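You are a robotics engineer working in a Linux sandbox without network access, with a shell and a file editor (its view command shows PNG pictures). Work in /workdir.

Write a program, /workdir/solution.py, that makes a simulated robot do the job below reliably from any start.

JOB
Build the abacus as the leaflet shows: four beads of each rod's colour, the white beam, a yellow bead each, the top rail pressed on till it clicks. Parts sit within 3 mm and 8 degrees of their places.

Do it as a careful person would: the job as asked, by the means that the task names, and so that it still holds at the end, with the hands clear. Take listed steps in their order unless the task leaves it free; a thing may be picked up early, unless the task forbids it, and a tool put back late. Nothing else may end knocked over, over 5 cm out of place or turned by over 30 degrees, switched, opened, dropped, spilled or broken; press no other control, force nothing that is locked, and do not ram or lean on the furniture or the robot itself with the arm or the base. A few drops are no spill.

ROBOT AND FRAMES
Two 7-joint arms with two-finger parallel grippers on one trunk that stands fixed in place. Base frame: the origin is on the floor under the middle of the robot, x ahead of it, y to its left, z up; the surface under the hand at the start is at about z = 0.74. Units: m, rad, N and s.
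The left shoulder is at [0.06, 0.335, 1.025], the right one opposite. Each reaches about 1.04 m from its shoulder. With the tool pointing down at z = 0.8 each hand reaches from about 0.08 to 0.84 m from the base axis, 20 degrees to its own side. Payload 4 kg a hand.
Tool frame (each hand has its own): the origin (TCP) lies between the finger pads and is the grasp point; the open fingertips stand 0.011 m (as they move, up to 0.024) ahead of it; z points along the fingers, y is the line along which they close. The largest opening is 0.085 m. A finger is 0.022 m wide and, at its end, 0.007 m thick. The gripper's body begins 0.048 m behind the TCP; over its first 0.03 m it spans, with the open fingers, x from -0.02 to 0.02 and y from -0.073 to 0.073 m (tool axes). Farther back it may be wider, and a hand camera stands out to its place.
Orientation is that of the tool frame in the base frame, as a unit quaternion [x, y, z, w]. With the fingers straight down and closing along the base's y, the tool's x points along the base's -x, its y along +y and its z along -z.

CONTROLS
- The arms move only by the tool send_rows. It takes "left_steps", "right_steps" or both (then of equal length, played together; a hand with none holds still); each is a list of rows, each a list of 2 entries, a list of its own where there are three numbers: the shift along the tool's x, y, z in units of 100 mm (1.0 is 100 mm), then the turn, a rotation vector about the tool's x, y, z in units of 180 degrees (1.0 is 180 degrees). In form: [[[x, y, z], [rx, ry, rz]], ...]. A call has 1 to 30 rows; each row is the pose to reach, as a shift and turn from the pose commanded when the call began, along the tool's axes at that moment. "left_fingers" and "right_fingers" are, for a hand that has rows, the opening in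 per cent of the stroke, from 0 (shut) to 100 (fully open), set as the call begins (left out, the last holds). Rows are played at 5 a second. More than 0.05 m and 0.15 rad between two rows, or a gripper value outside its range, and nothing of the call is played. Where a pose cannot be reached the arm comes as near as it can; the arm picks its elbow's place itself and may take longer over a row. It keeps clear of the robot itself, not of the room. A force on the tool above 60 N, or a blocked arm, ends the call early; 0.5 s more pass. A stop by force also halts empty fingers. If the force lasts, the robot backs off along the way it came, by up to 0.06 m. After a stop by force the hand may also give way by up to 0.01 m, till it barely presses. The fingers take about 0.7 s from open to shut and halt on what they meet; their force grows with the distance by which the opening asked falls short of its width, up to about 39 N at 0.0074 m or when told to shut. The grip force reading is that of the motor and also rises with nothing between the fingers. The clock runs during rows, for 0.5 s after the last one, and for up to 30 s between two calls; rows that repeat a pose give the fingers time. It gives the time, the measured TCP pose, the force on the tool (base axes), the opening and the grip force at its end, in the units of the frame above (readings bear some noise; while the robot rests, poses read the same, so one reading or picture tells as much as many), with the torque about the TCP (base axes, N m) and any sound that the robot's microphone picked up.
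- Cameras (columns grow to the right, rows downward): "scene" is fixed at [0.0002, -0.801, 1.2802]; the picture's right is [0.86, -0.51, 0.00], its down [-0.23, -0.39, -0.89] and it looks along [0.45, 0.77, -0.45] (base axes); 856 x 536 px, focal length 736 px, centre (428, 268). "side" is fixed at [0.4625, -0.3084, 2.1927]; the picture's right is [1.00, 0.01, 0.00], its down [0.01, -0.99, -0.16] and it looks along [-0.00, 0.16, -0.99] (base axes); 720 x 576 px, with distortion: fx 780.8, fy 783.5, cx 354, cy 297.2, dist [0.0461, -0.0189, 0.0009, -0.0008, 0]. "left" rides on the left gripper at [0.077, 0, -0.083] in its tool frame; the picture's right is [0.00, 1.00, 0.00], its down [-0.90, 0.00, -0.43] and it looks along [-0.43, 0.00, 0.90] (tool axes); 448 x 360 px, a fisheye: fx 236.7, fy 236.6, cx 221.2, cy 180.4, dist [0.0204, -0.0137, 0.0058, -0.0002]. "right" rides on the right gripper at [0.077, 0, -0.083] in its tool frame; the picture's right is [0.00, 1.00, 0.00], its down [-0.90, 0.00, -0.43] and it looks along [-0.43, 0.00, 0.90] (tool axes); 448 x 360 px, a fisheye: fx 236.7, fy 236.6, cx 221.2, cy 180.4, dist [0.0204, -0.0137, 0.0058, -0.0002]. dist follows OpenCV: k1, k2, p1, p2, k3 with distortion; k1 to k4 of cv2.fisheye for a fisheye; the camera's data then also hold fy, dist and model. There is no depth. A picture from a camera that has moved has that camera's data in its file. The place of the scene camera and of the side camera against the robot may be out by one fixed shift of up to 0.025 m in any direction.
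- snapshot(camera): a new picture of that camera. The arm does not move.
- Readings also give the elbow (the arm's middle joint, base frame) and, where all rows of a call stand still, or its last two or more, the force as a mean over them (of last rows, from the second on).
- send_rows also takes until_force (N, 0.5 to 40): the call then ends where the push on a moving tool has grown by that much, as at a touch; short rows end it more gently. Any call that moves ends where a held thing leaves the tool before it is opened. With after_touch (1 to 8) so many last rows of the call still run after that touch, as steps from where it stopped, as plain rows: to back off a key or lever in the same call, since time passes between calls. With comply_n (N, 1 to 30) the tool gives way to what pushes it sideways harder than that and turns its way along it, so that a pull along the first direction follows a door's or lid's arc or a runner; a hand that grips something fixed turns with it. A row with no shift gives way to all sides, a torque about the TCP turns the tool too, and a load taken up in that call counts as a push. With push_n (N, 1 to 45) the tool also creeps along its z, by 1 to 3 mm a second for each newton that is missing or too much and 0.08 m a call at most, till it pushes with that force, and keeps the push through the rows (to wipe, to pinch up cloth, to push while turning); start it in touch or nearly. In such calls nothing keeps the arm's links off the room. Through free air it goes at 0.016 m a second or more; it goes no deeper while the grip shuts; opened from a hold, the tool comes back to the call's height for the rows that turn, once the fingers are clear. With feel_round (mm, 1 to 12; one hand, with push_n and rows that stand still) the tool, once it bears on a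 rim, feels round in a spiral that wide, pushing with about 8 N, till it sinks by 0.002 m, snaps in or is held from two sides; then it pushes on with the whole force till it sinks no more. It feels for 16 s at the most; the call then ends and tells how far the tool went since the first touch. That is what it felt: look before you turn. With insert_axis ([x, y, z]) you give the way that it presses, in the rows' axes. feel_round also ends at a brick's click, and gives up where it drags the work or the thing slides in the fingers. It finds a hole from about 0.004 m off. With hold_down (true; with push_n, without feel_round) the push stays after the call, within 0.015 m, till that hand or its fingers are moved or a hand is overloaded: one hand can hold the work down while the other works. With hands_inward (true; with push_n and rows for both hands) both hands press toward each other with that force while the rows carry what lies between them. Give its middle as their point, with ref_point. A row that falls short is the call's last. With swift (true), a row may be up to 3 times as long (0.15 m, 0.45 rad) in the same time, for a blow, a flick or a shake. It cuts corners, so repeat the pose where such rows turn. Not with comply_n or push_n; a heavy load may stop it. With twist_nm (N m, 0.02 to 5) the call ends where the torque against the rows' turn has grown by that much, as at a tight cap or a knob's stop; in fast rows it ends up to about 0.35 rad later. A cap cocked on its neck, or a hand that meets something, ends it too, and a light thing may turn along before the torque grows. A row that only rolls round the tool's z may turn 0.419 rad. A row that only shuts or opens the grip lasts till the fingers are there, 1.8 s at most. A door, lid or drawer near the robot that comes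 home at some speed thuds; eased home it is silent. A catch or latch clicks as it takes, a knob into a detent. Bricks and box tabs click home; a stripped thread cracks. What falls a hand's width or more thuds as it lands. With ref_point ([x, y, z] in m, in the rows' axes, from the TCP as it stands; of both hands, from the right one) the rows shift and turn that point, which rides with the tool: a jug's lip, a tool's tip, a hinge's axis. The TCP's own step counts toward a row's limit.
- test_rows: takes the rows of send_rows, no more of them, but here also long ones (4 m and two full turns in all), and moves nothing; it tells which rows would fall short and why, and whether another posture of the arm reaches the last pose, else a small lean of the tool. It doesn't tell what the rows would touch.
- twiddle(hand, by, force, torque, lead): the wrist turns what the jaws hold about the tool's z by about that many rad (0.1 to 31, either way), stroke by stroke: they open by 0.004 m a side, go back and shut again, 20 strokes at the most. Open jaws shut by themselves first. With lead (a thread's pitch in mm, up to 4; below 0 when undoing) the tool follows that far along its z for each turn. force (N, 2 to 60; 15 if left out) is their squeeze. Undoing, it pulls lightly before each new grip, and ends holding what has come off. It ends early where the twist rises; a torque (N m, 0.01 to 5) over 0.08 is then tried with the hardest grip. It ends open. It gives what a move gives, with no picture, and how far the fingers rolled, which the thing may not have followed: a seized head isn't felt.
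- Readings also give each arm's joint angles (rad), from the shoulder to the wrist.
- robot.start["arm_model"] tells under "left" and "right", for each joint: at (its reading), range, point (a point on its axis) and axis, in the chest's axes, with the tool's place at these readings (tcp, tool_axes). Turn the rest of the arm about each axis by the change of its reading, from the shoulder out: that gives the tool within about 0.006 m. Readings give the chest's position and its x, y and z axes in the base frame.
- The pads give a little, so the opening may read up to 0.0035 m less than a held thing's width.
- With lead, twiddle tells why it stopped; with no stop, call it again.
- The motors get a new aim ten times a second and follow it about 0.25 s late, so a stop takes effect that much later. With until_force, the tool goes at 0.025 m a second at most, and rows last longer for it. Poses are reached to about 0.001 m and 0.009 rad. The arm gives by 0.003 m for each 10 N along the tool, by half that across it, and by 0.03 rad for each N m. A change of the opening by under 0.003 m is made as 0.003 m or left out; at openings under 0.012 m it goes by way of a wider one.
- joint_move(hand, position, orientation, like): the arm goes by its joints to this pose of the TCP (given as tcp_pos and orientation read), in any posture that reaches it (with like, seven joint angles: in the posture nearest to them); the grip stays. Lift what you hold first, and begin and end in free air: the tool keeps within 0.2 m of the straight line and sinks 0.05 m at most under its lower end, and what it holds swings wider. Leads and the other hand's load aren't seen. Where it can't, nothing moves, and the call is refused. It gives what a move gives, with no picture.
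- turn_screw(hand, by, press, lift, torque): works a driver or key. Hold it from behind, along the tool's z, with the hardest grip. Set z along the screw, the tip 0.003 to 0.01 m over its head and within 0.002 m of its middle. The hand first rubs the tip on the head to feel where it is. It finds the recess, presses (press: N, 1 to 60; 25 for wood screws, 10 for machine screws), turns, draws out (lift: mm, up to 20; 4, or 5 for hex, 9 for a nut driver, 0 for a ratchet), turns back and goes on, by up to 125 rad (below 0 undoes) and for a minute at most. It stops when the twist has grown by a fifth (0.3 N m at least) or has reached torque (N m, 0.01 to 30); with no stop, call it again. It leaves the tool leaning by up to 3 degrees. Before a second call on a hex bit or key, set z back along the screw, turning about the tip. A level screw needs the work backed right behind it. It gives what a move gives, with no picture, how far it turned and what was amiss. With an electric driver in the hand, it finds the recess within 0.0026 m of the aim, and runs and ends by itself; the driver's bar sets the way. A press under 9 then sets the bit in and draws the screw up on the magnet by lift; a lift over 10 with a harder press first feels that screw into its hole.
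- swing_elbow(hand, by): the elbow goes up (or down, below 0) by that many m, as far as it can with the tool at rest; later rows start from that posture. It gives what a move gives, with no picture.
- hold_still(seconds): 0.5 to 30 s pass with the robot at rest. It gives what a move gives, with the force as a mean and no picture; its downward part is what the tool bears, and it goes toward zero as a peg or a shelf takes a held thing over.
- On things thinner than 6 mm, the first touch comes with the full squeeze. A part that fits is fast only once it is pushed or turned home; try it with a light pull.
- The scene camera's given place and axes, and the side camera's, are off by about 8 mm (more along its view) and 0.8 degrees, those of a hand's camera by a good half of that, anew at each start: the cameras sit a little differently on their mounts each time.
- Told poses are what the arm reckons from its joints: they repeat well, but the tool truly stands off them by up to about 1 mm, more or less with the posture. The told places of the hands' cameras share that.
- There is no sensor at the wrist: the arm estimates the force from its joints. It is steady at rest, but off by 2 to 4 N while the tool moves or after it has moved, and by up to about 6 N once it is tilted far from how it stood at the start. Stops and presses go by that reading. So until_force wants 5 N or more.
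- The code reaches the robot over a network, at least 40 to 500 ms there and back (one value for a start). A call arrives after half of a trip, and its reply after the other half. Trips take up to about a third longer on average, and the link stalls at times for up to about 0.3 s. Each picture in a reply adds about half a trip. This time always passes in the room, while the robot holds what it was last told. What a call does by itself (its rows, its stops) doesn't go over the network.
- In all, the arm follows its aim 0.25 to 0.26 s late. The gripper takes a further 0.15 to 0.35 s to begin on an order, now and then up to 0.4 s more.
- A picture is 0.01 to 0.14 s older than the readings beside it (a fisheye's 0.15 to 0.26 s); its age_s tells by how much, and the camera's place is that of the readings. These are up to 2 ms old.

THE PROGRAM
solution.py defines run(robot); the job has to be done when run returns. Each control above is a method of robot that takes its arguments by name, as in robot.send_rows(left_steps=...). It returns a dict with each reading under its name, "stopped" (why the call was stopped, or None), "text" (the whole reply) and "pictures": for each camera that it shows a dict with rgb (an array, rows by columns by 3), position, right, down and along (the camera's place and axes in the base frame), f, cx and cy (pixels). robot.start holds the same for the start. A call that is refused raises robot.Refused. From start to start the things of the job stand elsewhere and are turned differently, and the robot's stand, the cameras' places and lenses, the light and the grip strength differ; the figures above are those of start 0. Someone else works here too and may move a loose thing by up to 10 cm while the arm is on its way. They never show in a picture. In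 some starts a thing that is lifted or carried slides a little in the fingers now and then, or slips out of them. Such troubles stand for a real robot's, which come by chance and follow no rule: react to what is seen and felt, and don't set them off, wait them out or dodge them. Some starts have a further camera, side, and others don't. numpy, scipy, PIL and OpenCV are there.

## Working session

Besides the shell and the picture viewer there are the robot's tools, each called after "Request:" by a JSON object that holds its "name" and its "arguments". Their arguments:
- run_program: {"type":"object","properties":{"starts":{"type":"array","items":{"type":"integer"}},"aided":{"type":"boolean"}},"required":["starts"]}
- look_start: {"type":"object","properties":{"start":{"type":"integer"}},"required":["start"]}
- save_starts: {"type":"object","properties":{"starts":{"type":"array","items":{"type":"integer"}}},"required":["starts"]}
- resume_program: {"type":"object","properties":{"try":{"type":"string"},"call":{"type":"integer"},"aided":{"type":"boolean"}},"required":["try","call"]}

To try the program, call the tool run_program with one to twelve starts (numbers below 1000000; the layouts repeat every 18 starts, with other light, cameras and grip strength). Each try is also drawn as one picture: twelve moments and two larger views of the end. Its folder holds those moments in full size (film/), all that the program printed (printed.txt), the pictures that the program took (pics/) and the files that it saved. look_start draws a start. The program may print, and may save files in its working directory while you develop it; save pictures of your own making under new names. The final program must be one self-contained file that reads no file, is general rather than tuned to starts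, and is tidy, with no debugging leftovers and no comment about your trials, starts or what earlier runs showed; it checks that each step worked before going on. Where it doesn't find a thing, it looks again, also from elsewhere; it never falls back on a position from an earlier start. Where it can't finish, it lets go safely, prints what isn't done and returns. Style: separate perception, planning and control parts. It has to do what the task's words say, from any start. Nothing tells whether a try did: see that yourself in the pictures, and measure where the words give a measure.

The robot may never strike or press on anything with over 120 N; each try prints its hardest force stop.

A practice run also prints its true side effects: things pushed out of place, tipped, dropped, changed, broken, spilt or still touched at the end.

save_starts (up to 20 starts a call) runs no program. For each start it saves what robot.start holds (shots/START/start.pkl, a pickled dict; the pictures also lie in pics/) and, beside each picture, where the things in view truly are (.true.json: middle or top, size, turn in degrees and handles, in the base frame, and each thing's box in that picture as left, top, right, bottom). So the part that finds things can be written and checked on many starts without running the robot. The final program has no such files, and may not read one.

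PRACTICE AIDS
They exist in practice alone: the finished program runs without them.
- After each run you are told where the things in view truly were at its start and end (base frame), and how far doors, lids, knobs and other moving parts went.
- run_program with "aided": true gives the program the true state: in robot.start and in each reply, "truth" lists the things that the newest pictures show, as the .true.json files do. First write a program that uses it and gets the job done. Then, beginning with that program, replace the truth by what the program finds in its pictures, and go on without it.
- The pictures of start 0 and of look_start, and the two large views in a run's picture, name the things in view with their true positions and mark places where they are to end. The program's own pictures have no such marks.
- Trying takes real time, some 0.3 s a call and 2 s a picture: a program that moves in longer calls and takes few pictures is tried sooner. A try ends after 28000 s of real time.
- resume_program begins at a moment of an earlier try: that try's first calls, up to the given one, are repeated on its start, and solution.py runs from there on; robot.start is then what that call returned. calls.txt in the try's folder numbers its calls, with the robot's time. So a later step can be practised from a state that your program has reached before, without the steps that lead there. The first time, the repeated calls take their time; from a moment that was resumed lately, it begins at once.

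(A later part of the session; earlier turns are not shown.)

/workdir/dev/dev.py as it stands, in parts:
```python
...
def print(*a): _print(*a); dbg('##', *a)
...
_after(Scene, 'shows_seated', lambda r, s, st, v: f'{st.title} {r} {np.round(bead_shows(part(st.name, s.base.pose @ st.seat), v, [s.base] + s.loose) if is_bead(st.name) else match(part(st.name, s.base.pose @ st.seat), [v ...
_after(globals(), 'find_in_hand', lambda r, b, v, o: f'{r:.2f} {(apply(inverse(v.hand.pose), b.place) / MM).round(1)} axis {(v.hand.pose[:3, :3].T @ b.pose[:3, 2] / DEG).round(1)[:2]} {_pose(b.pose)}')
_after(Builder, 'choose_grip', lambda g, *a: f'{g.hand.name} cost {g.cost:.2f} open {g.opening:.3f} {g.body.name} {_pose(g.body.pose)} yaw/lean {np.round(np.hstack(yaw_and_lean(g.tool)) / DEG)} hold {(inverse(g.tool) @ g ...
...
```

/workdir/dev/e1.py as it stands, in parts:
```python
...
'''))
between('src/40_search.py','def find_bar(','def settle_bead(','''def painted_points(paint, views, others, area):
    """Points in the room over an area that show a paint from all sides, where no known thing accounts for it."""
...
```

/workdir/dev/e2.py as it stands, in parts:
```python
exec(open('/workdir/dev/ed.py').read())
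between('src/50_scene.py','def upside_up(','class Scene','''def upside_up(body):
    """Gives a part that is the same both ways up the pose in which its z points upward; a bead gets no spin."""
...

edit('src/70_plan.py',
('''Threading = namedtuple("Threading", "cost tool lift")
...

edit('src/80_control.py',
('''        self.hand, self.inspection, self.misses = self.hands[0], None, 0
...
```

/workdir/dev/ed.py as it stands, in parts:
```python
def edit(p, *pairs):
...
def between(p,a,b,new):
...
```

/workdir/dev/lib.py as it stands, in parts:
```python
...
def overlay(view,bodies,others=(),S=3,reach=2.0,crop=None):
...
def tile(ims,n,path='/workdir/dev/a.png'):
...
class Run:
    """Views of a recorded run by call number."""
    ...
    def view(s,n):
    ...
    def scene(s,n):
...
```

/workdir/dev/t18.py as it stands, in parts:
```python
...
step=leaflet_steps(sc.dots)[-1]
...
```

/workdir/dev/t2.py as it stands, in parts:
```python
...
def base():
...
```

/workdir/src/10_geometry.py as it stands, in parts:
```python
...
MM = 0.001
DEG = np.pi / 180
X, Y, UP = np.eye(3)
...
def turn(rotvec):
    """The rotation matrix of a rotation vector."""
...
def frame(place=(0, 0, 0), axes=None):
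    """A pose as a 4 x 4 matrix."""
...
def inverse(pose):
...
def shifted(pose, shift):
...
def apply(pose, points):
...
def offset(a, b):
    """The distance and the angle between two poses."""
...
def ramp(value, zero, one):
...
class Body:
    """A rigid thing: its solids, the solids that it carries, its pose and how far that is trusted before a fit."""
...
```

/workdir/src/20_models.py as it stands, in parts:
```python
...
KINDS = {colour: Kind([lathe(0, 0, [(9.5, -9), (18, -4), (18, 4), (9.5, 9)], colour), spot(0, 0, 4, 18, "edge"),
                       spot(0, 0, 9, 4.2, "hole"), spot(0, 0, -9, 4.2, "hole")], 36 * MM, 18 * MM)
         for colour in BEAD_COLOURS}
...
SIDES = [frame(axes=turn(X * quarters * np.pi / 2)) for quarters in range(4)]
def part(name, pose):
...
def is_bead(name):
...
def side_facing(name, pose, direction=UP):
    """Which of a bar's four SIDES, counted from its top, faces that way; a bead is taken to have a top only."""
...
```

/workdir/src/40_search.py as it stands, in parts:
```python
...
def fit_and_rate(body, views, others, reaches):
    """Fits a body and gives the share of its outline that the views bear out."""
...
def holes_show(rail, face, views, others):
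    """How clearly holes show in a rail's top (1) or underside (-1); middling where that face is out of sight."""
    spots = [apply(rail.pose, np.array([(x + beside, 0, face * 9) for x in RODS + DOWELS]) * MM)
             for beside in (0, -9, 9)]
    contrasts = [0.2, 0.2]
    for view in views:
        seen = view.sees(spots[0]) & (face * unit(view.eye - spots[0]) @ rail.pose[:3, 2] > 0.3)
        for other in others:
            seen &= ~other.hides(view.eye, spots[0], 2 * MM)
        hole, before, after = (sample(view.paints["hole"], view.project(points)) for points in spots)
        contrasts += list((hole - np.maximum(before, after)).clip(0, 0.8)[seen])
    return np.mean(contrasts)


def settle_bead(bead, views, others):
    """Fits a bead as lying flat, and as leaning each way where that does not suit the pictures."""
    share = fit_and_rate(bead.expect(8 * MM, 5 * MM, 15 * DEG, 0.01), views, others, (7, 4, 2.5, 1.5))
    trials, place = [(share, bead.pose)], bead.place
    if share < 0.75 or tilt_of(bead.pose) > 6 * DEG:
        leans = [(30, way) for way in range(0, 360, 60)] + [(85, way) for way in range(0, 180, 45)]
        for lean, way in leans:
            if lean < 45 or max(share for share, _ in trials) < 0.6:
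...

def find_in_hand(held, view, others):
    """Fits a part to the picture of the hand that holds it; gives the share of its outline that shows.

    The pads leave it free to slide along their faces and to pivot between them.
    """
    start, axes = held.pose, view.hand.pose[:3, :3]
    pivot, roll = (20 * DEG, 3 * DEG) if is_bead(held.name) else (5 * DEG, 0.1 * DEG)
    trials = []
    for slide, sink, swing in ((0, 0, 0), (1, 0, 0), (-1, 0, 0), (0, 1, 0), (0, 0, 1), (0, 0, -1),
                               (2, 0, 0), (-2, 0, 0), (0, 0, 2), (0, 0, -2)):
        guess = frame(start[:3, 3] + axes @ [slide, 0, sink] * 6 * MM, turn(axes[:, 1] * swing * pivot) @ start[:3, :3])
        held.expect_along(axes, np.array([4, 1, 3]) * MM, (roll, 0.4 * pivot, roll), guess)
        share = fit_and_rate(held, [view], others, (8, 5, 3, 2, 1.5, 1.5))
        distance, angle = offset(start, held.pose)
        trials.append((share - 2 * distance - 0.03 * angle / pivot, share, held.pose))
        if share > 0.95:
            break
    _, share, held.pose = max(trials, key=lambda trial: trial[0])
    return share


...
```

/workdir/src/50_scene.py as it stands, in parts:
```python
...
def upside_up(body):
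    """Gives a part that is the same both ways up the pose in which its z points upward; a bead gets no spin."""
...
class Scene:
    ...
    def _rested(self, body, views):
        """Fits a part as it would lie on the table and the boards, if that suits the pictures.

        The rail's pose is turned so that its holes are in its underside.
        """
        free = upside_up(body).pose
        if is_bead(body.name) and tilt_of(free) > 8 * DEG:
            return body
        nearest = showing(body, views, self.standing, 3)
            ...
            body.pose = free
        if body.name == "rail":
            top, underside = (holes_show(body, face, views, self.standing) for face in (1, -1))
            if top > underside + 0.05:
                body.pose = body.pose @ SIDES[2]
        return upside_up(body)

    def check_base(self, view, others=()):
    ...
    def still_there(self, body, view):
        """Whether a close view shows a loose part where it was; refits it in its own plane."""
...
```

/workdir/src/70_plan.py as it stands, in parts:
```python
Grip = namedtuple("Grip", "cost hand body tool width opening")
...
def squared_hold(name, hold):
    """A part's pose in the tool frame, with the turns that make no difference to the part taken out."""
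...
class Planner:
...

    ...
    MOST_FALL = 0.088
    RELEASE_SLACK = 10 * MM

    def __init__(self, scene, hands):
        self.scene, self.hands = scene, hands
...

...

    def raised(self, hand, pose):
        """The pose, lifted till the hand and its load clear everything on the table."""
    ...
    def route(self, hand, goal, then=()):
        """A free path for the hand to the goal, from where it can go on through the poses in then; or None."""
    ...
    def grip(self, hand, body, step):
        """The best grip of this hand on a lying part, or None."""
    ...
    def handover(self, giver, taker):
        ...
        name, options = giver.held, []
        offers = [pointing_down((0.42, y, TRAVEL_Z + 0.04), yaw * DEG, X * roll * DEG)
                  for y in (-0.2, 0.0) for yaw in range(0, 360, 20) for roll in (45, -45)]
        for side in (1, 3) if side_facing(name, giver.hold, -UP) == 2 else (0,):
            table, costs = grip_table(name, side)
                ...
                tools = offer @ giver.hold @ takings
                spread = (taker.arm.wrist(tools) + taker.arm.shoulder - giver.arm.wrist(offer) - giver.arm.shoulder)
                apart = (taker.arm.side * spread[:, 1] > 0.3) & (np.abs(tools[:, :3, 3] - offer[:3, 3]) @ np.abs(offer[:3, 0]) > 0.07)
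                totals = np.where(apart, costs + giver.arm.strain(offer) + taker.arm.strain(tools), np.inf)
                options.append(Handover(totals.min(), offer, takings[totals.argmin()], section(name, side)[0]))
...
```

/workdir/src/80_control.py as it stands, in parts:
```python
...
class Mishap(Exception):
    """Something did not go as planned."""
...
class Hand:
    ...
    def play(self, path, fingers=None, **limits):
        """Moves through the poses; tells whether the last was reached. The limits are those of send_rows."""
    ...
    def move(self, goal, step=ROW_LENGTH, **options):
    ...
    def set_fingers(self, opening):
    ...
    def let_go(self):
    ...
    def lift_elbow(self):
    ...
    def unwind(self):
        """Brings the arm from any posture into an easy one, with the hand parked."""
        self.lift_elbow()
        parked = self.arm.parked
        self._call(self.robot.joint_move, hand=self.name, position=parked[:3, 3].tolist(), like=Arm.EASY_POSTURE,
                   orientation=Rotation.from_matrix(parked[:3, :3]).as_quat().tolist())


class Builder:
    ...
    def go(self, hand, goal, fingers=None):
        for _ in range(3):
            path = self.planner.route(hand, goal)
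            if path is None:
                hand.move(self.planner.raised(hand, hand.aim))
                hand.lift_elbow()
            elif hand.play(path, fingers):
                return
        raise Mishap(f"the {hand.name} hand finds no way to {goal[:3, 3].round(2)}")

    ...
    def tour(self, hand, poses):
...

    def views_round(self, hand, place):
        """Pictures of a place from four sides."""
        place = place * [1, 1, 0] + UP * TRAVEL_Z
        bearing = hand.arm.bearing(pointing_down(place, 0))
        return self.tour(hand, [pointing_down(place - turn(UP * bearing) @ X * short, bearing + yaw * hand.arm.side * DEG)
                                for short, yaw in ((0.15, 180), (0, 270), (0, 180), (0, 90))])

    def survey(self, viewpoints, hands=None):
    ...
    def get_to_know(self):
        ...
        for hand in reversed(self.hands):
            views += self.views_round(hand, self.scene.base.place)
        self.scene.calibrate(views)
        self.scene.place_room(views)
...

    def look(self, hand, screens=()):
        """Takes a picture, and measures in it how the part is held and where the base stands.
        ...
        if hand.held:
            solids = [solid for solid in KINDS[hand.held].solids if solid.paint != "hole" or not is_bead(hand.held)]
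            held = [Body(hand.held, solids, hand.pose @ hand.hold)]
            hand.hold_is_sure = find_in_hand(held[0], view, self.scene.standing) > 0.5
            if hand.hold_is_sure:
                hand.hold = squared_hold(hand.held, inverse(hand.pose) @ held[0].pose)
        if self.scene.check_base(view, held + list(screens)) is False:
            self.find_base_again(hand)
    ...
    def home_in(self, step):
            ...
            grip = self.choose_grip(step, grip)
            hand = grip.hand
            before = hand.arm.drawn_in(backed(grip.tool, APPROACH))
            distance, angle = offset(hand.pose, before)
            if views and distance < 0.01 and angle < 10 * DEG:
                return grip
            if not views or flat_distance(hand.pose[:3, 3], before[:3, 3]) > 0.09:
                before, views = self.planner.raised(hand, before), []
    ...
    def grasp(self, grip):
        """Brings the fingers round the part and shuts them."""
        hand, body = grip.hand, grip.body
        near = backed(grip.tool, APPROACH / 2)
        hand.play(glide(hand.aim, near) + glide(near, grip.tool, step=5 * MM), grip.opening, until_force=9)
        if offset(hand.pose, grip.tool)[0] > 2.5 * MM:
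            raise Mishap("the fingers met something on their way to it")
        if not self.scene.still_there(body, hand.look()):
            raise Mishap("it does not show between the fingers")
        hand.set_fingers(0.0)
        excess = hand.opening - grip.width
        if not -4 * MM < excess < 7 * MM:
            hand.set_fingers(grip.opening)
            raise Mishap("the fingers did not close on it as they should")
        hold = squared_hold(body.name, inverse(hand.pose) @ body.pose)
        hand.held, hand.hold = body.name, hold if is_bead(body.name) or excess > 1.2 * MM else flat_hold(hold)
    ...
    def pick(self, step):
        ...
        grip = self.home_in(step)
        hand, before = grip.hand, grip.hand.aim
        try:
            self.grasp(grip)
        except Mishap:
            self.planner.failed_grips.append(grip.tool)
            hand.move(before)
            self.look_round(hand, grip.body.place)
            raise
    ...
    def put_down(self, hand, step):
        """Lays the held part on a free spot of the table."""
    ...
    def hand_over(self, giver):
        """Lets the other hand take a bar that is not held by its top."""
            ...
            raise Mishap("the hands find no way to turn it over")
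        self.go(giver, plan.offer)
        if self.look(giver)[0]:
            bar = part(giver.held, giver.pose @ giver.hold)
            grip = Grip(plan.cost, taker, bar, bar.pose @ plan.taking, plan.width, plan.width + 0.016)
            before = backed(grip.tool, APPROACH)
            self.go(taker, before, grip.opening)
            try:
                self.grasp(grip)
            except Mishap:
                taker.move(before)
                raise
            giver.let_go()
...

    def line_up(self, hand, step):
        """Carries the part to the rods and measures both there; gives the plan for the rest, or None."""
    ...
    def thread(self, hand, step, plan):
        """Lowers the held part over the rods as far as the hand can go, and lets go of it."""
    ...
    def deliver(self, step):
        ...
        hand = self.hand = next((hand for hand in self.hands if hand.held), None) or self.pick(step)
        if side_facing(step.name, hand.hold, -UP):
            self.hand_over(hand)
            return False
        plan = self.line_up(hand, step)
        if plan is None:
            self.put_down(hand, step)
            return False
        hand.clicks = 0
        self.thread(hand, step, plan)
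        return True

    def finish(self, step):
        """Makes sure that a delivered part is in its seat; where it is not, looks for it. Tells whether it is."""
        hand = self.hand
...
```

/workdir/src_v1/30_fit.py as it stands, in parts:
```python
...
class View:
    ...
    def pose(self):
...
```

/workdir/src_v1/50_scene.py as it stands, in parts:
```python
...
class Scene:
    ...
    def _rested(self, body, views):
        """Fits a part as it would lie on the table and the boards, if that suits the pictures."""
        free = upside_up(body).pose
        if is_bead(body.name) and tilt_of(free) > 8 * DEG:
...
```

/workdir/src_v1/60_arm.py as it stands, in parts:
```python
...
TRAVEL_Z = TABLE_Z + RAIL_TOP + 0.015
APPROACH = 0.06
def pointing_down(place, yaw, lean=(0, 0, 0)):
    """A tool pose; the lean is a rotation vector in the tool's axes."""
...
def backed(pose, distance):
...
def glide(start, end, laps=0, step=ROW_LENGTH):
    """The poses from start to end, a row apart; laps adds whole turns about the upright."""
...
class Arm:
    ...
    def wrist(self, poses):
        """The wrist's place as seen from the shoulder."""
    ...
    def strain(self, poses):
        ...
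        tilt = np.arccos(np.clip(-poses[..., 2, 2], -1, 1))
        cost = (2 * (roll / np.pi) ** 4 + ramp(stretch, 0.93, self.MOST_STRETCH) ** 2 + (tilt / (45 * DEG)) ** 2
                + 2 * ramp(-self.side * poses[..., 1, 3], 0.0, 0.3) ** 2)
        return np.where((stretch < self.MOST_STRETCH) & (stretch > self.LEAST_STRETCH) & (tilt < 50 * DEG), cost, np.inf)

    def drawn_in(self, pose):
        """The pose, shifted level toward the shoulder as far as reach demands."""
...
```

```bash
cd /workdir && head -70 runs/012_start4/debug.txt | cut -c1-260
```

```text
[1] hold_still right 0 {} t 725.8 [0.605, -0.1509, 0.9561] q [0.28, 0.88, -0.03, 0.8, -0.02, 1.66, -0.22] ey -0.2451 w 0.0 F [-1.3, -0.9, -0.7] []
[2] hold_still right 0 {} t 727.2 [0.605, -0.1509, 0.956] q [0.28, 0.88, -0.03, 0.8, -0.02, 1.66, -0.22] ey -0.2451 w 0.0 F [-1.3, -0.9, -0.6] []
[3] send_rows right 7 {'right_fingers': 99.99999999999999} t 730.2 [0.4619, -0.1991, 0.954] q [0.23, 0.37, -0.1, 1.72, 0.04, 1.06, -0.02] ey -0.2999 w 0.0847 F [0.0, -0.3, -0.1] []
[4] snap right
[5] send_rows right 15 {'right_fingers': 99.99999999999999} t 734.0 [0.6063, -0.1506, 0.9424] q [0.46, 0.71, 0.28, 1.17, -0.18, 1.28, -1.44] ey -0.213 w 0.0847 F [0.3, 0.3, 0.3] []
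[6] snap right
[7] send_rows right 14 {'right_fingers': 99.99999999999999} t 737.6 [0.6051, -0.1509, 0.9422] q [0.26, 0.71, -0.1, 1.16, 0.07, 1.28, -0.03] ey -0.263 w 0.0847 F [-1.9, 0.5, -1.7] []
[8] snap right
[9] send_rows right 14 {'right_fingers': 99.99999999999999} t 741.3 [0.6046, -0.1506, 0.9417] q [0.09, 0.75, -0.47, 1.16, 0.32, 1.3, 1.36] ey -0.3099 w 0.0847 F [-0.3, -1.8, -1.3] []
[10] snap right
    holes_show 0.0s 1 0.14
    holes_show 0.0s -1 0.20
    search 6.3s n=1 rail [ 563.  -123.4  767.5] yaw 27.1 tilt 75.8
    choose_grip 6.7s right cost 5.31 open 0.031 rail [ 563.  -123.4  767.5] yaw 27.1 tilt 75.8 yaw/lean [-152.   14.    8.    0.] hold [-10.   -0.   12.9] [  0. -57.]
[11] send_rows right 15 {'right_fingers': 36.47058823529412} t 758.0 [0.5717, -0.1397, 0.9548] q [0.04, 0.6, -0.27, 1.39, -0.14, 1.09, 0.29] ey -0.3261 w 0.0314 F [1.8, 0.2, -0.3] []
[12] snap right
    check_base 0.1s True [561.5 -46.3 740. ] yaw -178.5 tilt 0.0 [471.61   0.87]
    holes_show 0.0s 1 0.20
    holes_show 0.0s -1 0.20
    review 0.3s n=1 rail [ 563.1 -123.1  766.6] yaw 27.0 tilt 76.5
    choose_grip 2.9s right cost 5.14 open 0.031 rail [ 563.1 -123.1  766.6] yaw 27.0 tilt 76.5 yaw/lean [-152.   14.    7.    0.] hold [-10.   -0.   12.9] [ -0. -57.]
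[13] send_rows right 5 {'right_fingers': 36.47058823529412} t 763.1 [0.5712, -0.1375, 0.8378] q [0.06, 0.76, -0.25, 1.52, -0.12, 0.82, 0.33] ey -0.3189 w 0.0314 F [-0.6, -0.4, -0.1] []
[14] snap right
    check_base 0.0s True [561.  -46.7 740. ] yaw -178.5 tilt 0.0 [408.74   0.69]
    holes_show 0.0s 1 0.20
    holes_show 0.0s -1 0.20
    review 0.2s n=1 rail [ 559.  -124.7  763.6] yaw 27.2 tilt 75.2
    choose_grip 2.2s right cost 5.02 open 0.031 rail [ 559.  -124.7  763.6] yaw 27.2 tilt 75.2 yaw/lean [-152.   15.    7.    0.] hold [-10.   -0.   12.9] [ -0. -57.]
[15] send_rows right 9 {'until_force': 9, 'right_fingers': 36.47058823529412} t 769.2 [0.568, -0.1236, 0.7774] q [0.07, 0.86, -0.26, 1.56, -0.13, 0.68, 0.35] ey -0.3129 w 0.0314 F [-0.7, 0.3, -0.5] []
[16] snap right
    still_there 0.1s True [ 558.8 -124.5  763.7] yaw 27.1 tilt 75.1 [1127.74    0.88]
[17] send_rows right 2 {'right_fingers': 0.0} t 771.1 [0.5681, -0.1237, 0.7773] q [0.07, 0.86, -0.26, 1.56, -0.13, 0.68, 0.35] ey -0.3129 w 0.0166 F [-0.4, -0.4, -0.9] []
[18] send_rows right 6 {} t 772.9 [0.5687, -0.124, 0.8382] q [0.06, 0.76, -0.27, 1.52, -0.14, 0.82, 0.32] ey -0.3171 w 0.0166 F [0.2, -0.6, -2.3] []
    handover 0.4s 4.44 [420.   0. 970.] yaw 40.0 tilt 135.0 taking [-66.5   0.   16.3] yaw 180.0 tilt 168.0
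[19] send_rows right 11 {} t 776.1 [0.4193, -0.0012, 0.9707] q [0.01, 0.73, -0.52, 1.46, -0.44, 1.27, 0.44] ey -0.3332 w 0.0166 F [-1.3, 1.3, -1.5] []
[20] snap right
    find_in_hand 0.9s 0.73 [-4.   0.3 13.8] axis [  0.2 -57.3] [410.    3.6 960.8] yaw 38.5 tilt 44.7
    check_base 0.0s None [561.  -46.7 740. ] yaw -178.5 tilt 0.0 [220.81   0.71]
[21] send_rows left 28 {'left_fingers': 49.411764705882355} t 783.6 [0.3341, 0.0104, 1.0121] q [2.14, -0.33, 1.34, 2.38, -0.14, 0.11, 2.01] ey 0.4339 w 0.0425 F [2.0, -0.3, 0.8] []
[22] send_rows left 8 {'until_force': 9, 'left_fingers': 49.411764705882355} t 786.8 [0.3507, -0.029, 0.9705] q [2.73, -0.37, 1.89, 2.37, -0.12, -0.08, 2.02] ey 0.377 w 0.0425 F [0.9, 0.3, 1.9] []
[23] snap left
    still_there 0.0s False [411.1   2.3 962.5] yaw 38.6 tilt 44.7 [563.76   0.31]
[24] send_rows left 3 {} t 788.4 [0.3336, 0.0103, 1.0121] q [2.14, -0.33, 1.34, 2.38, -0.11, 0.11, 1.98] ey 0.4341 w 0.0425 F [0.4, 0.4, 1.9] []
## top rail: it does not show between the fingers.
[25] send_rows left 28 {} t 794.8 [0.4193, 0.3603, 1.0595] q [0.27, 0.13, 0.42, 1.68, -0.06, 1.34, 0.15] ey 0.3201 w 0.0425 F [1.6, 0.8, 1.3] []
    handover 0.1s 4.55 [420.   0. 970.] yaw 20.0 tilt 135.0 taking [-70.    0.   16.6] yaw 180.0 tilt 180.0
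[26] send_rows right 4 {} t 796.3 [0.4202, -0.0007, 0.9698] q [-0.06, 0.58, -0.51, 1.73, -0.63, 0.97, 0.37] ey -0.351 w 0.0166 F [-1.4, -2.5, -3.5] []
[27] snap right
    find_in_hand 0.7s 0.70 [-4.3  0.1 11.4] axis [ -0.1 -57.3] [413.4   5.3 961.6] yaw 19.7 tilt 45.1
    check_base 0.0s None [561.  -46.7 740. ] yaw -178.5 tilt 0.0 [240.88   0.87]
[28] send_rows left 28 {'left_fingers': 49.411764705882355} t 803.4 [0.3312, 0.0439, 1.016] q [1.87, -0.34, 1.1, 2.39, 0.0, 0.2, 2.03] ey 0.454 w 0.0425 F [1.6, 0.2, 1.4] []
[29] send_rows left 2 {'left_fingers': 49.411764705882355} t 804.4 [0.3292, 0.033, 1.015] q [2.03, -0.41, 1.25, 2.38, 0.03, 0.19, 2.1] ey 0.4709 w 0.0425 F [2.8, 0.1, 0.2] []
[30] send_rows left 8 {'until_force': 9, 'left_fingers': 49.411764705882355} t 807.6 [0.3434, -0.0071, 0.9724] q [2.55, -0.4, 1.75, 2.39, 0.05, -0.02, 2.1] ey 0.4082 w 0.0425 F [1.0, 0.6, 0.4] []
[31] snap left
    still_there 0.0s True [414.6   4.9 962.4] yaw 20.2 tilt 45.1 [620.55   0.5 ]
[32] send_rows left 2 {'left_fingers': 0.0} t 809.8 [0.3436, -0.0073, 0.9729] q [2.54, -0.41, 1.74, 2.39, 0.06, -0.02, 2.11] ey 0.41 w 0.0259 F [1.9, -0.7, 2.6] []
[33] send_rows right 2 {'right_fingers': 31.29411764705882} t 811.2 [0.42, -0.0005, 0.9696] q [-0.07, 0.59, -0.52, 1.73, -0.64, 0.97, 0.37] ey -0.352 w 0.0266 F [1.0, -1.3, -1.2] []
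[34] send_rows right 3 {} t 812.4 [0.4348, -0.0405, 1.0123] q [-0.15, 0.53, -0.5, 1.65, -0.6, 1.14, 0.35] ey -0.367 w 0.0266 F [-1.0, -1.4, -2.3] []
[35] send_rows right 12 {} t 815.4 [0.4201, -0.3594, 1.0617] q [-0.26, 0.14, -0.2, 1.66, 0.03, 1.34, 0.05] ey -0.3501 w 0.0266 F [0.7, 1.4, -1.1] []
[36] send_rows left 2 {} t 816.5 [0.3438, -0.007, 0.9723] q [2.54, -0.41, 1.74, 2.39, 0.06, -0.02, 2.11] ey 0.41 w 0.0259 F [1.5, 0.2, 1.6] []
[37] swing_elbow left 0 {} t 821.0 [0.3434, -0.0073, 0.9723] q [2.81, -0.19, 2.22, 2.38, 1.56, -0.31, 0.6] ey 0.339 w 0.0259 F [0.7, 0.2, 1.0] []
[38] send_rows left 2 {} t 822.0 [0.3435, -0.0073, 0.9723] q [2.81, -0.19, 2.22, 2.38, 1.56, -0.31, 0.6] ey 0.34 w 0.0259 F [0.6, 0.2, 1.0] []
[39] swing_elbow left 0 {} t 822.9 [0.3436, -0.0073, 0.9723] q [2.81, -0.19, 2.22, 2.38, 1.56, -0.31, 0.6] ey 0.34 w 0.0259 F [0.7, 0.2, 0.9] []
[40] send_rows left 2 {} t 824.0 [0.3436, -0.0073, 0.9723] q [2.81, -0.19, 2.22, 2.38, 1.56, -0.31, 0.6] ey 0.34 w 0.0259 F [0.7, 0.2, 0.9] []
[41] swing_elbow left 0 {} t 824.9 [0.3436, -0.0073, 0.9723] q [2.81, -0.19, 2.22, 2.38, 1.56, -0.31, 0.6] ey 0.34 w 0.0259 F [0.7, 0.2, 1.0] []
## top rail: the left hand finds no way to [0.49 0.05 0.96].
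[42] send_rows left 2 {} t 825.9 [0.3436, -0.0073, 0.9723] q [2.81, -0.19, 2.22, 2.38, 1.56, -0.31, 0.6] ey 0.34 w 0.0259 F [0.7, 0.2, 0.9] []
[43] swing_elbow left 0 {} t 826.8 [0.3436, -0.0073, 0.9723] q [2.81, -0.19, 2.22, 2.38, 1.56, -0.31, 0.6] ey 0.34 w 0.0259 F [0.6, 0.2, 0.9] []
[44] send_rows left 2 {} t 827.9 [0.3436, -0.0073, 0.9723] q [2.81, -0.19, 2.22, 2.38, 1.56, -0.31, 0.6] ey 0.34 w 0.0259 F [0.7, 0.2, 0.9] []
[45] swing_elbow left 0 {} t 828.7 [0.3436, -0.0073, 0.9723] q [2.81, -0.19, 2.22, 2.38, 1.56, -0.31, 0.6] ey 0.34 w 0.0259 F [0.7, 0.2, 0.9] []
```

View /workdir/runs/012_start4/film.png

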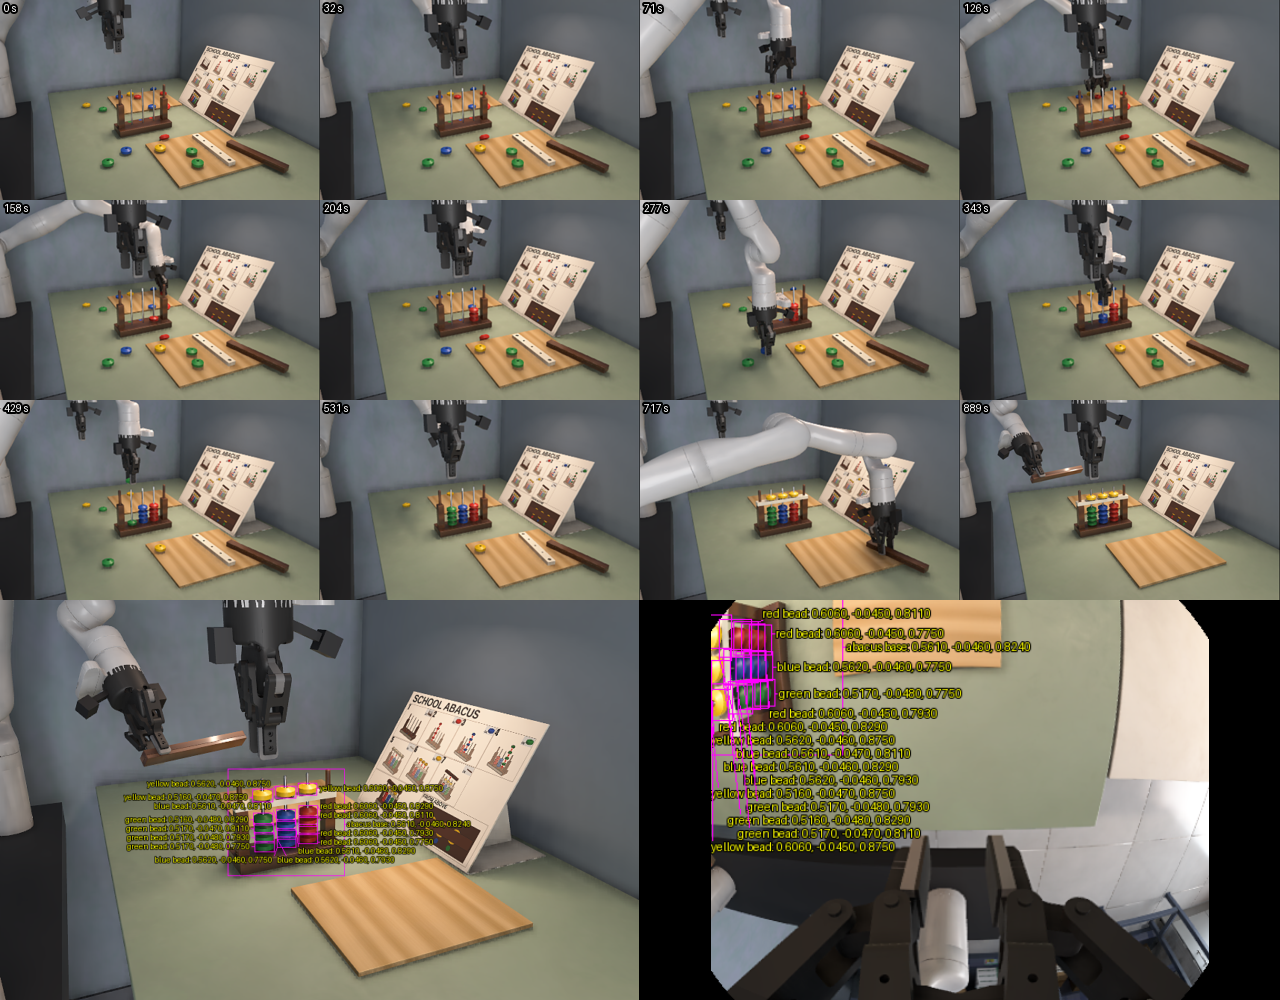

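```bash
cd /workdir && ls runs/012_start4/pics | head -3; ls runs/012_start4/pics | wc -l; cat > dev/t19.py <<'E'
exec(open('/workdir/dev/lib.py').read())
r=Run('012_start4'); print(r.snaps, r.files)
print(r.start['arm_model']['left']['range'])
ims=[]
for n,m in ((20,23),(27,31)):
    h=r.states[m]['holds']['right'][1]; v=r.view(n); b=part('rail',v.hand.pose@h)
    ims+=[overlay(v,[b],S=2),overlay(r.view(m),[b],S=2)]
tile(ims,2)
E
python dev/t19.py
```

```text
396_right.json
396_right.png
398_right.json
22
[4, 6, 8, 10, 12, 14, 16, 20, 23, 27, 31] {4: '/workdir/runs/012_start4/pics/396_right.png', 6: '/workdir/runs/012_start4/pics/398_right.png', 8: '/workdir/runs/012_start4/pics/400_right.png', 10: '/workdir/runs/012_start4/pics/402_right.png', 12: '/workdir/runs/012_start4/pics/405_right.png', 14: '/workdir/runs/012_start4/pics/407_right.png', 16: '/workdir/runs/012_start4/pics/409_right.png', 20: '/workdir/runs/012_start4/pics/413_right.png', 23: '/workdir/runs/012_start4/pics/416_left.png', 27: '/workdir/runs/012_start4/pics/420_right.png', 31: '/workdir/runs/012_start4/pics/425_left.png'}
[[-3.05433, 3.05433], [-2.19911, 2.19911], [-3.05433, 3.05433], [0.03491, 2.53073], [-3.05433, 3.05433], [-2.04204, 2.04204], [-3.05433, 3.05433]]
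```

View /workdir/dev/a.png

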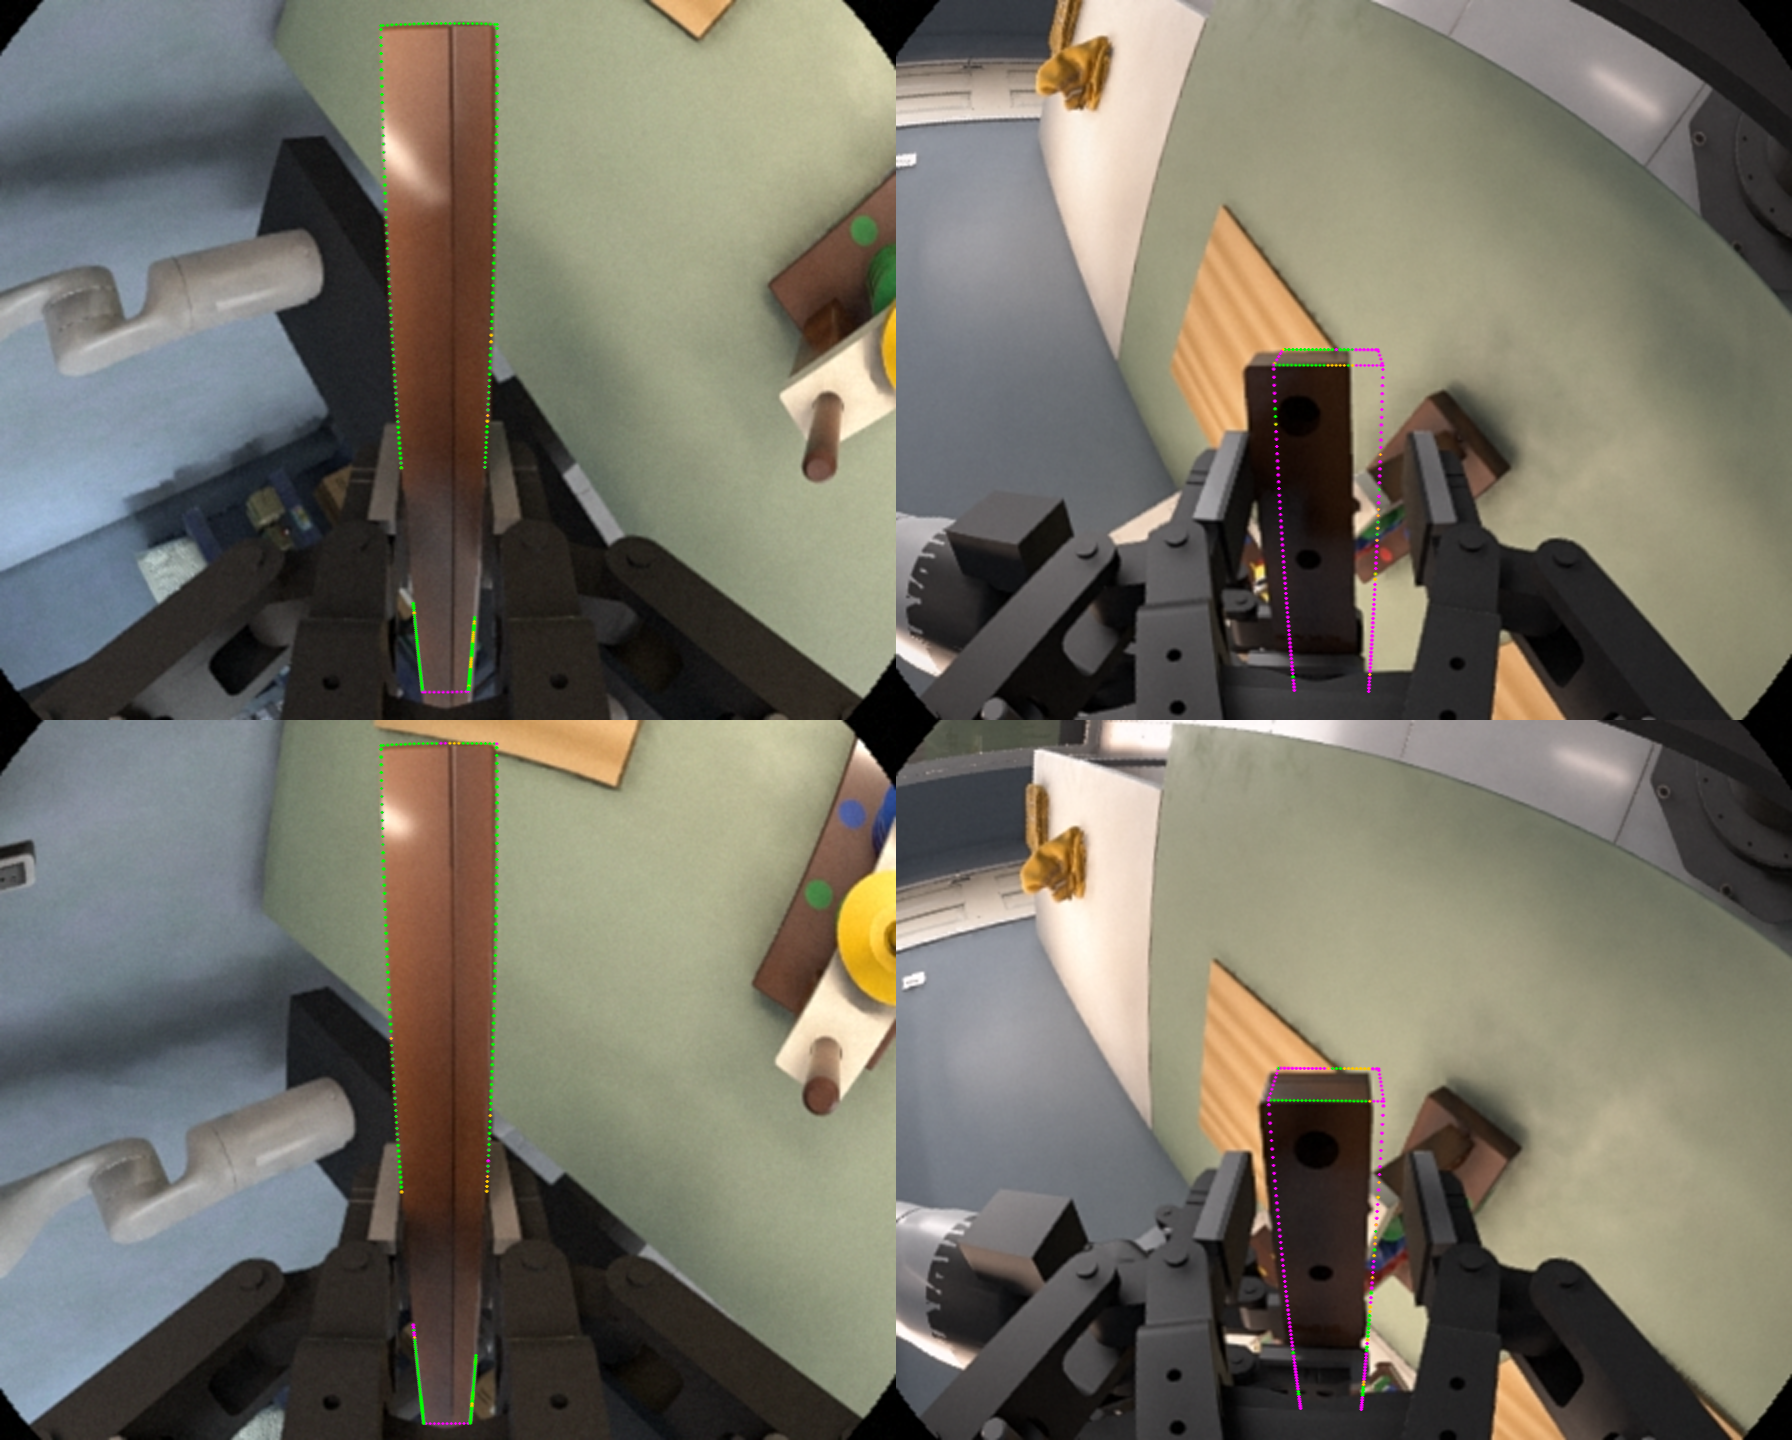

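```bash
cd /workdir && cat > dev/e3.py <<'E'
exec(open('/workdir/dev/ed.py').read())
edit('src/40_search.py',
('''    return np.mean(contrasts)

''','''    return np.mean(contrasts)


def holes_down(body, views, others):
    """Turns the rail's pose over if the views show its holes in what was taken for its top."""
    if body.name == "rail" and holes_show(body, 1, views, others) > holes_show(body, -1, views, others) + 0.05:
        body.pose = body.pose @ SIDES[2]
    return body

'''),
('''def find_in_hand(held, view, others):
    """Fits a part to the picture of the hand that holds it; gives the share of its outline that shows.

    The pads leave it free to slide along their faces and to pivot between them.
    """
    start, axes = held.pose, view.hand.pose[:3, :3]
''','''def find_in_hand(held, views, others):
    """Fits a part to views, the first from the hand that holds it; gives the share of its outline that shows.

    The pads leave it free to slide along their faces and to pivot between them.
    """
    start, axes = held.pose, views[0].hand.pose[:3, :3]
'''),
('share = fit_and_rate(held, [view], others, (8, 5, 3, 2, 1.5, 1.5))','share = fit_and_rate(held, views, others, (8, 5, 3, 2, 1.5, 1.5))'),
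('''    _, share, held.pose = max(trials, key=lambda trial: trial[0])
''','''    _, share, held.pose = max(trials, key=lambda trial: trial[0])
    holes_down(held, views, others)
'''))
edit('src/50_scene.py',
('''        """Fits a part as it would lie on the table and the boards, if that suits the pictures.

        The rail's pose is turned so that its holes are in its underside.
        """
''','''        """Fits a part as it would lie on the table and the boards, if that suits the pictures."""
'''),
('''        if body.name == "rail":
            top, underside = (holes_show(body, face, views, self.standing) for face in (1, -1))
            if top > underside + 0.05:
                body.pose = body.pose @ SIDES[2]
        return upside_up(body)
''','''        return holes_down(upside_up(body), views, self.standing)
'''))
edit('src/60_arm.py',
('''        cost = (2 * (roll / np.pi) ** 4 + ramp(stretch, 0.93, self.MOST_STRETCH) ** 2 + (tilt / (45 * DEG)) ** 2
                + 2 * ramp(-self.side * poses[..., 1, 3], 0.0, 0.3) ** 2)
''','''        cost = (2 * (roll / np.pi) ** 4 + (tilt / (45 * DEG)) ** 2 + 2 * ramp(-self.side * poses[..., 1, 3], 0, 0.3) ** 2
                + ramp(stretch, 0.93, self.MOST_STRETCH) ** 2 + 3 * ramp(stretch, 0.55, self.LEAST_STRETCH) ** 2)
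'''))
edit('src/70_plan.py',
('''        offers = [pointing_down((0.42, y, TRAVEL_Z + 0.04), yaw * DEG, X * roll * DEG)
                  for y in (-0.2, 0.0) for yaw in range(0, 360, 20) for roll in (45, -45)]
''','''        offers = [pointing_down(self.MEETING_PLACE, yaw * DEG, X * roll * DEG)
                  for yaw in range(0, 360, 20) for roll in (45, -45)]
'''),
('''    RELEASE_SLACK = 10 * MM
''','''    RELEASE_SLACK = 10 * MM
    MEETING_PLACE = 0.54, -0.2, TRAVEL_Z + 0.04
'''),
('''                spread = (taker.arm.wrist(tools) + taker.arm.shoulder - giver.arm.wrist(offer) - giver.arm.shoulder)
                apart = (taker.arm.side * spread[:, 1] > 0.3) & (np.abs(tools[:, :3, 3] - offer[:3, 3]) @ np.abs(offer[:3, 0]) > 0.07)
''','''                own_sides = taker.arm.side * (offer[1, 2] - tools[:, 1, 2]) > 1.0
                apart = own_sides & (np.linalg.norm(tools[:, :3, 3] - offer[:3, 3], axis=1) > 0.06)
'''))
edit('src/80_control.py',
('''        self.lift_elbow()
        parked = self.arm.parked
''','''        parked = self.arm.parked
        if self.pose[2, 3] < parked[2, 3] - 0.04:
            self.move(self.arm.drawn_in(shifted(self.aim, UP * (parked[2, 3] - self.aim[2, 3]))))
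        self.lift_elbow()
'''),
('''        for _ in range(3):
            path = self.planner.route(hand, goal)
            if path is None:
                hand.move(self.planner.raised(hand, hand.aim))
                hand.lift_elbow()
            elif hand.play(path, fingers):
                return
''','''        for remedy in (hand.lift_elbow, hand.unwind, None):
            for _ in range(2):
                path = self.planner.route(hand, goal)
                if path and hand.play(path, fingers):
                    return
                if not path:
                    break
            if remedy:
                hand.move(self.planner.raised(hand, hand.aim))
                remedy()
'''),
('''    def views_round(self, hand, place):
        """Pictures of a place from four sides."""
        place = place * [1, 1, 0] + UP * TRAVEL_Z
        bearing = hand.arm.bearing(pointing_down(place, 0))
        return self.tour(hand, [pointing_down(place - turn(UP * bearing) @ X * short, bearing + yaw * hand.arm.side * DEG)
                                for short, yaw in ((0.15, 180), (0, 270), (0, 180), (0, 90))])
''','''    def views_round(self, hand, place, radius=0.07):
        """Pictures of a place from four sides."""
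        place = place * [1, 1, 0] + UP * TRAVEL_Z
        bearing = hand.arm.bearing(pointing_down(place, 0))
        return self.tour(hand, [pointing_down(place, bearing + yaw * hand.arm.side * DEG) @ frame(X * out)
                                for yaw, out in ((180, -0.15), (270, radius), (180, radius), (90, radius))])
'''),
('''            views += self.views_round(hand, self.scene.base.place)
        self.scene.calibrate''','''            views += self.views_round(hand, self.scene.base.place, 0.0)
        self.scene.calibrate'''),
('''            solids = [solid for solid in KINDS[hand.held].solids if solid.paint != "hole" or not is_bead(hand.held)]
            held = [Body(hand.held, solids, hand.pose @ hand.hold)]
            hand.hold_is_sure = find_in_hand(held[0], view, self.scene.standing) > 0.5
            if hand.hold_is_sure:
                hand.hold = squared_hold(hand.held, inverse(hand.pose) @ held[0].pose)
''','''            held = [self.measure_hold(hand, [view])]
'''),
('''    def look(self, hand, screens=()):''','''    def measure_hold(self, hand, views):
        """Measures how the part is held, in the hand's own view and in any others; gives the part."""
        solids = [solid for solid in KINDS[hand.held].solids if solid.paint != "hole" or not is_bead(hand.held)]
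        held = Body(hand.held, solids, hand.pose @ hand.hold)
        screens = [view.hand for view in views] if len(views) > 1 else []
        hand.hold_is_sure = find_in_hand(held, views, self.scene.standing + screens) > 0.5
        if hand.hold_is_sure:
            hand.hold = squared_hold(hand.held, inverse(hand.pose) @ held.pose)
        return held

    def look(self, hand, screens=()):'''),
('''        if side_facing(step.name, hand.hold, -UP):
            self.hand_over(hand)
            return False
        plan = self.line_up(hand, step)
        if plan is None:
            self.put_down(hand, step)
            return False
        hand.clicks = 0
        self.thread(hand, step, plan)
        return True
''','''        plan = self.line_up(hand, step)
        if plan:
            hand.clicks = 0
            self.thread(hand, step, plan)
        elif side_facing(step.name, hand.hold, -UP):
            self.hand_over(hand)
        else:
            self.put_down(hand, step)
        return bool(plan)
'''))
between('src/80_control.py','''        self.go(giver, plan.offer)
''','    def line_up(','''        self.go(giver, plan.offer)
        views, opening = [giver.look()], plan.width + 0.018
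        side = side_facing(giver.held, giver.hold, -UP)
        self.go(taker, backed(self.measure_hold(giver, views).pose @ plan.taking, APPROACH), opening)
        bar = self.measure_hold(giver, views + [taker.look()])
        if side_facing(giver.held, giver.hold, -UP) == side:
            self.grasp(Grip(plan.cost, taker, bar, bar.pose @ plan.taking, plan.width, opening))
            giver.let_go()
            giver.move(backed(giver.aim, APPROACH))

''')
edit('src/80_control.py',
('''        """Brings the fingers round the part and shuts them."""
        hand, body = grip.hand, grip.body
        near = backed(grip.tool, APPROACH / 2)
        hand.play(glide(hand.aim, near) + glide(near, grip.tool, step=5 * MM), grip.opening, until_force=9)
        if offset(hand.pose, grip.tool)[0] > 2.5 * MM:
            raise Mishap("the fingers met something on their way to it")
        if not self.scene.still_there(body, hand.look()):
            raise Mishap("it does not show between the fingers")
        hand.set_fingers(0.0)
        excess = hand.opening - grip.width
        if not -4 * MM < excess < 7 * MM:
            hand.set_fingers(grip.opening)
            raise Mishap("the fingers did not close on it as they should")
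''','''        """Brings the fingers round the part and shuts them; goes back with open fingers if that fails."""
        hand, body, before = grip.hand, grip.body, grip.hand.aim
        near = backed(grip.tool, APPROACH / 2)
        try:
            hand.play(glide(before, near) + glide(near, grip.tool, step=5 * MM), grip.opening, until_force=9)
            if offset(hand.pose, grip.tool)[0] > 2.5 * MM:
                raise Mishap("the fingers met something on their way to it")
            if not self.scene.still_there(body, hand.look()):
                raise Mishap("it does not show between the fingers")
            hand.set_fingers(0.0)
            excess = hand.opening - grip.width
            if not -4 * MM < excess < 7 * MM:
                hand.set_fingers(grip.opening)
                raise Mishap("the fingers did not close on it as they should")
        except Mishap:
            hand.move(before)
            raise
'''),
('''        hand, before = grip.hand, grip.hand.aim
        try:
            self.grasp(grip)
        except Mishap:
            self.planner.failed_grips.append(grip.tool)
            hand.move(before)
''','''        hand = grip.hand
        try:
            self.grasp(grip)
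        except Mishap:
            self.planner.failed_grips.append(grip.tool)
'''))
edit('dev/dev.py',("lambda r, b, v, o: f'{r:.2f} {(apply(inverse(v.hand.pose)","lambda r, b, v, o: f'{r:.2f} {(apply(inverse(v[0].hand.pose)"),("axis {(v.hand.pose","axis {(v[0].hand.pose"))
E
python dev/e3.py && python dev/t18.py && python dev/mkresume.py 011_start4 348 p1
```

```text
8.102405788 [('rail', array([ 0.56, -0.12,  0.77]), array([ 0.47, -0.85, -0.24]))]
[np.float64(0.2), np.float64(0.38311291138331094)]
left 2.0404364360000002 (np.float64(5.931281470532743), array([ 0.55, -0.13,  0.78]), array([ 25.52,  -8.32, -19.07,   0.  ]), array([-9.78,  0.22, 15.02]), 0.018000000000000002)
right 2.2680362919999997 (np.float64(5.161843095618638), array([ 0.57, -0.12,  0.78]), array([-151.98,   13.87,    7.45,    0.  ]), array([-10.  ,  -0.  ,  12.95]), 0.018000000000000002)
left 1 0 1 0.3 (np.float64(4.81), array([ 0.54, -0.2 ,  0.97]), array([-160.,  -45.,    0.,    0.]), array([ 20., -45.,   0.,   0.]), array([50.  , -0.  , 16.64]))
left 1 315 1 0.1 (np.float64(4.3), array([ 0.54, -0.2 ,  0.97]), array([20., 45.,  0.,  0.]), array([-160.,   45.,   -0.,    0.]), array([-50.  ,   0.  ,  16.64]))
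left 2 0 2 0.2 (np.float64(4.3), array([ 0.54, -0.2 ,  0.97]), array([20., 45.,  0.,  0.]), array([-160.,   45.,   -0.,    0.]), array([50.  , 12.95,  0.  ]))
left 2 315 2 0.2 (np.float64(4.3), array([ 0.54, -0.2 ,  0.97]), array([20., 45.,  0.,  0.]), array([-160.,   45.,   -0.,    0.]), array([-50.  , -12.95,   0.  ]))
left 3 0 3 0.2 (np.float64(4.3), array([ 0.54, -0.2 ,  0.97]), array([20., 45.,  0.,  0.]), array([-160.,   45.,   -0.,    0.]), array([50.  , -0.  , 16.64]))
left 3 315 3 0.2 (np.float64(4.81), array([ 0.54, -0.2 ,  0.97]), array([-160.,  -45.,    0.,    0.]), array([ 20., -45.,   0.,   0.]), array([-50.  ,   0.  ,  16.64]))
right 1 0 1 0.1 (np.float64(4.19), array([ 0.54, -0.2 ,  0.97]), array([ 40., -45.,   0.,   0.]), array([-140.,  -45.,    0.,    0.]), array([50.  , -0.  , 16.64]))
right 1 315 1 0.1 (np.float64(4.17), array([ 0.54, -0.2 ,  0.97]), array([-140.,   45.,    0.,    0.]), array([40., 45., -0.,  0.]), array([-50.  ,   0.  ,  16.64]))
right 2 0 2 0.1 (np.float64(4.17), array([ 0.54, -0.2 ,  0.97]), array([-140.,   45.,    0.,    0.]), array([40., 45., -0.,  0.]), array([50.  , 12.95,  0.  ]))
right 2 315 2 0.1 (np.float64(4.17), array([ 0.54, -0.2 ,  0.97]), array([-140.,   45.,    0.,    0.]), array([40., 45., -0.,  0.]), array([-50.  , -12.95,   0.  ]))
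right 3 0 3 0.1 (np.float64(4.17), array([ 0.54, -0.2 ,  0.97]), array([-140.,   45.,    0.,    0.]), array([40., 45., -0.,  0.]), array([50.  , -0.  , 16.64]))
right 3 315 3 0.1 (np.float64(4.19), array([ 0.54, -0.2 ,  0.97]), array([ 40., -45.,   0.,   0.]), array([-140.,  -45.,    0.,    0.]), array([-50.  ,   0.  ,  16.64]))
1994 solution.py
```

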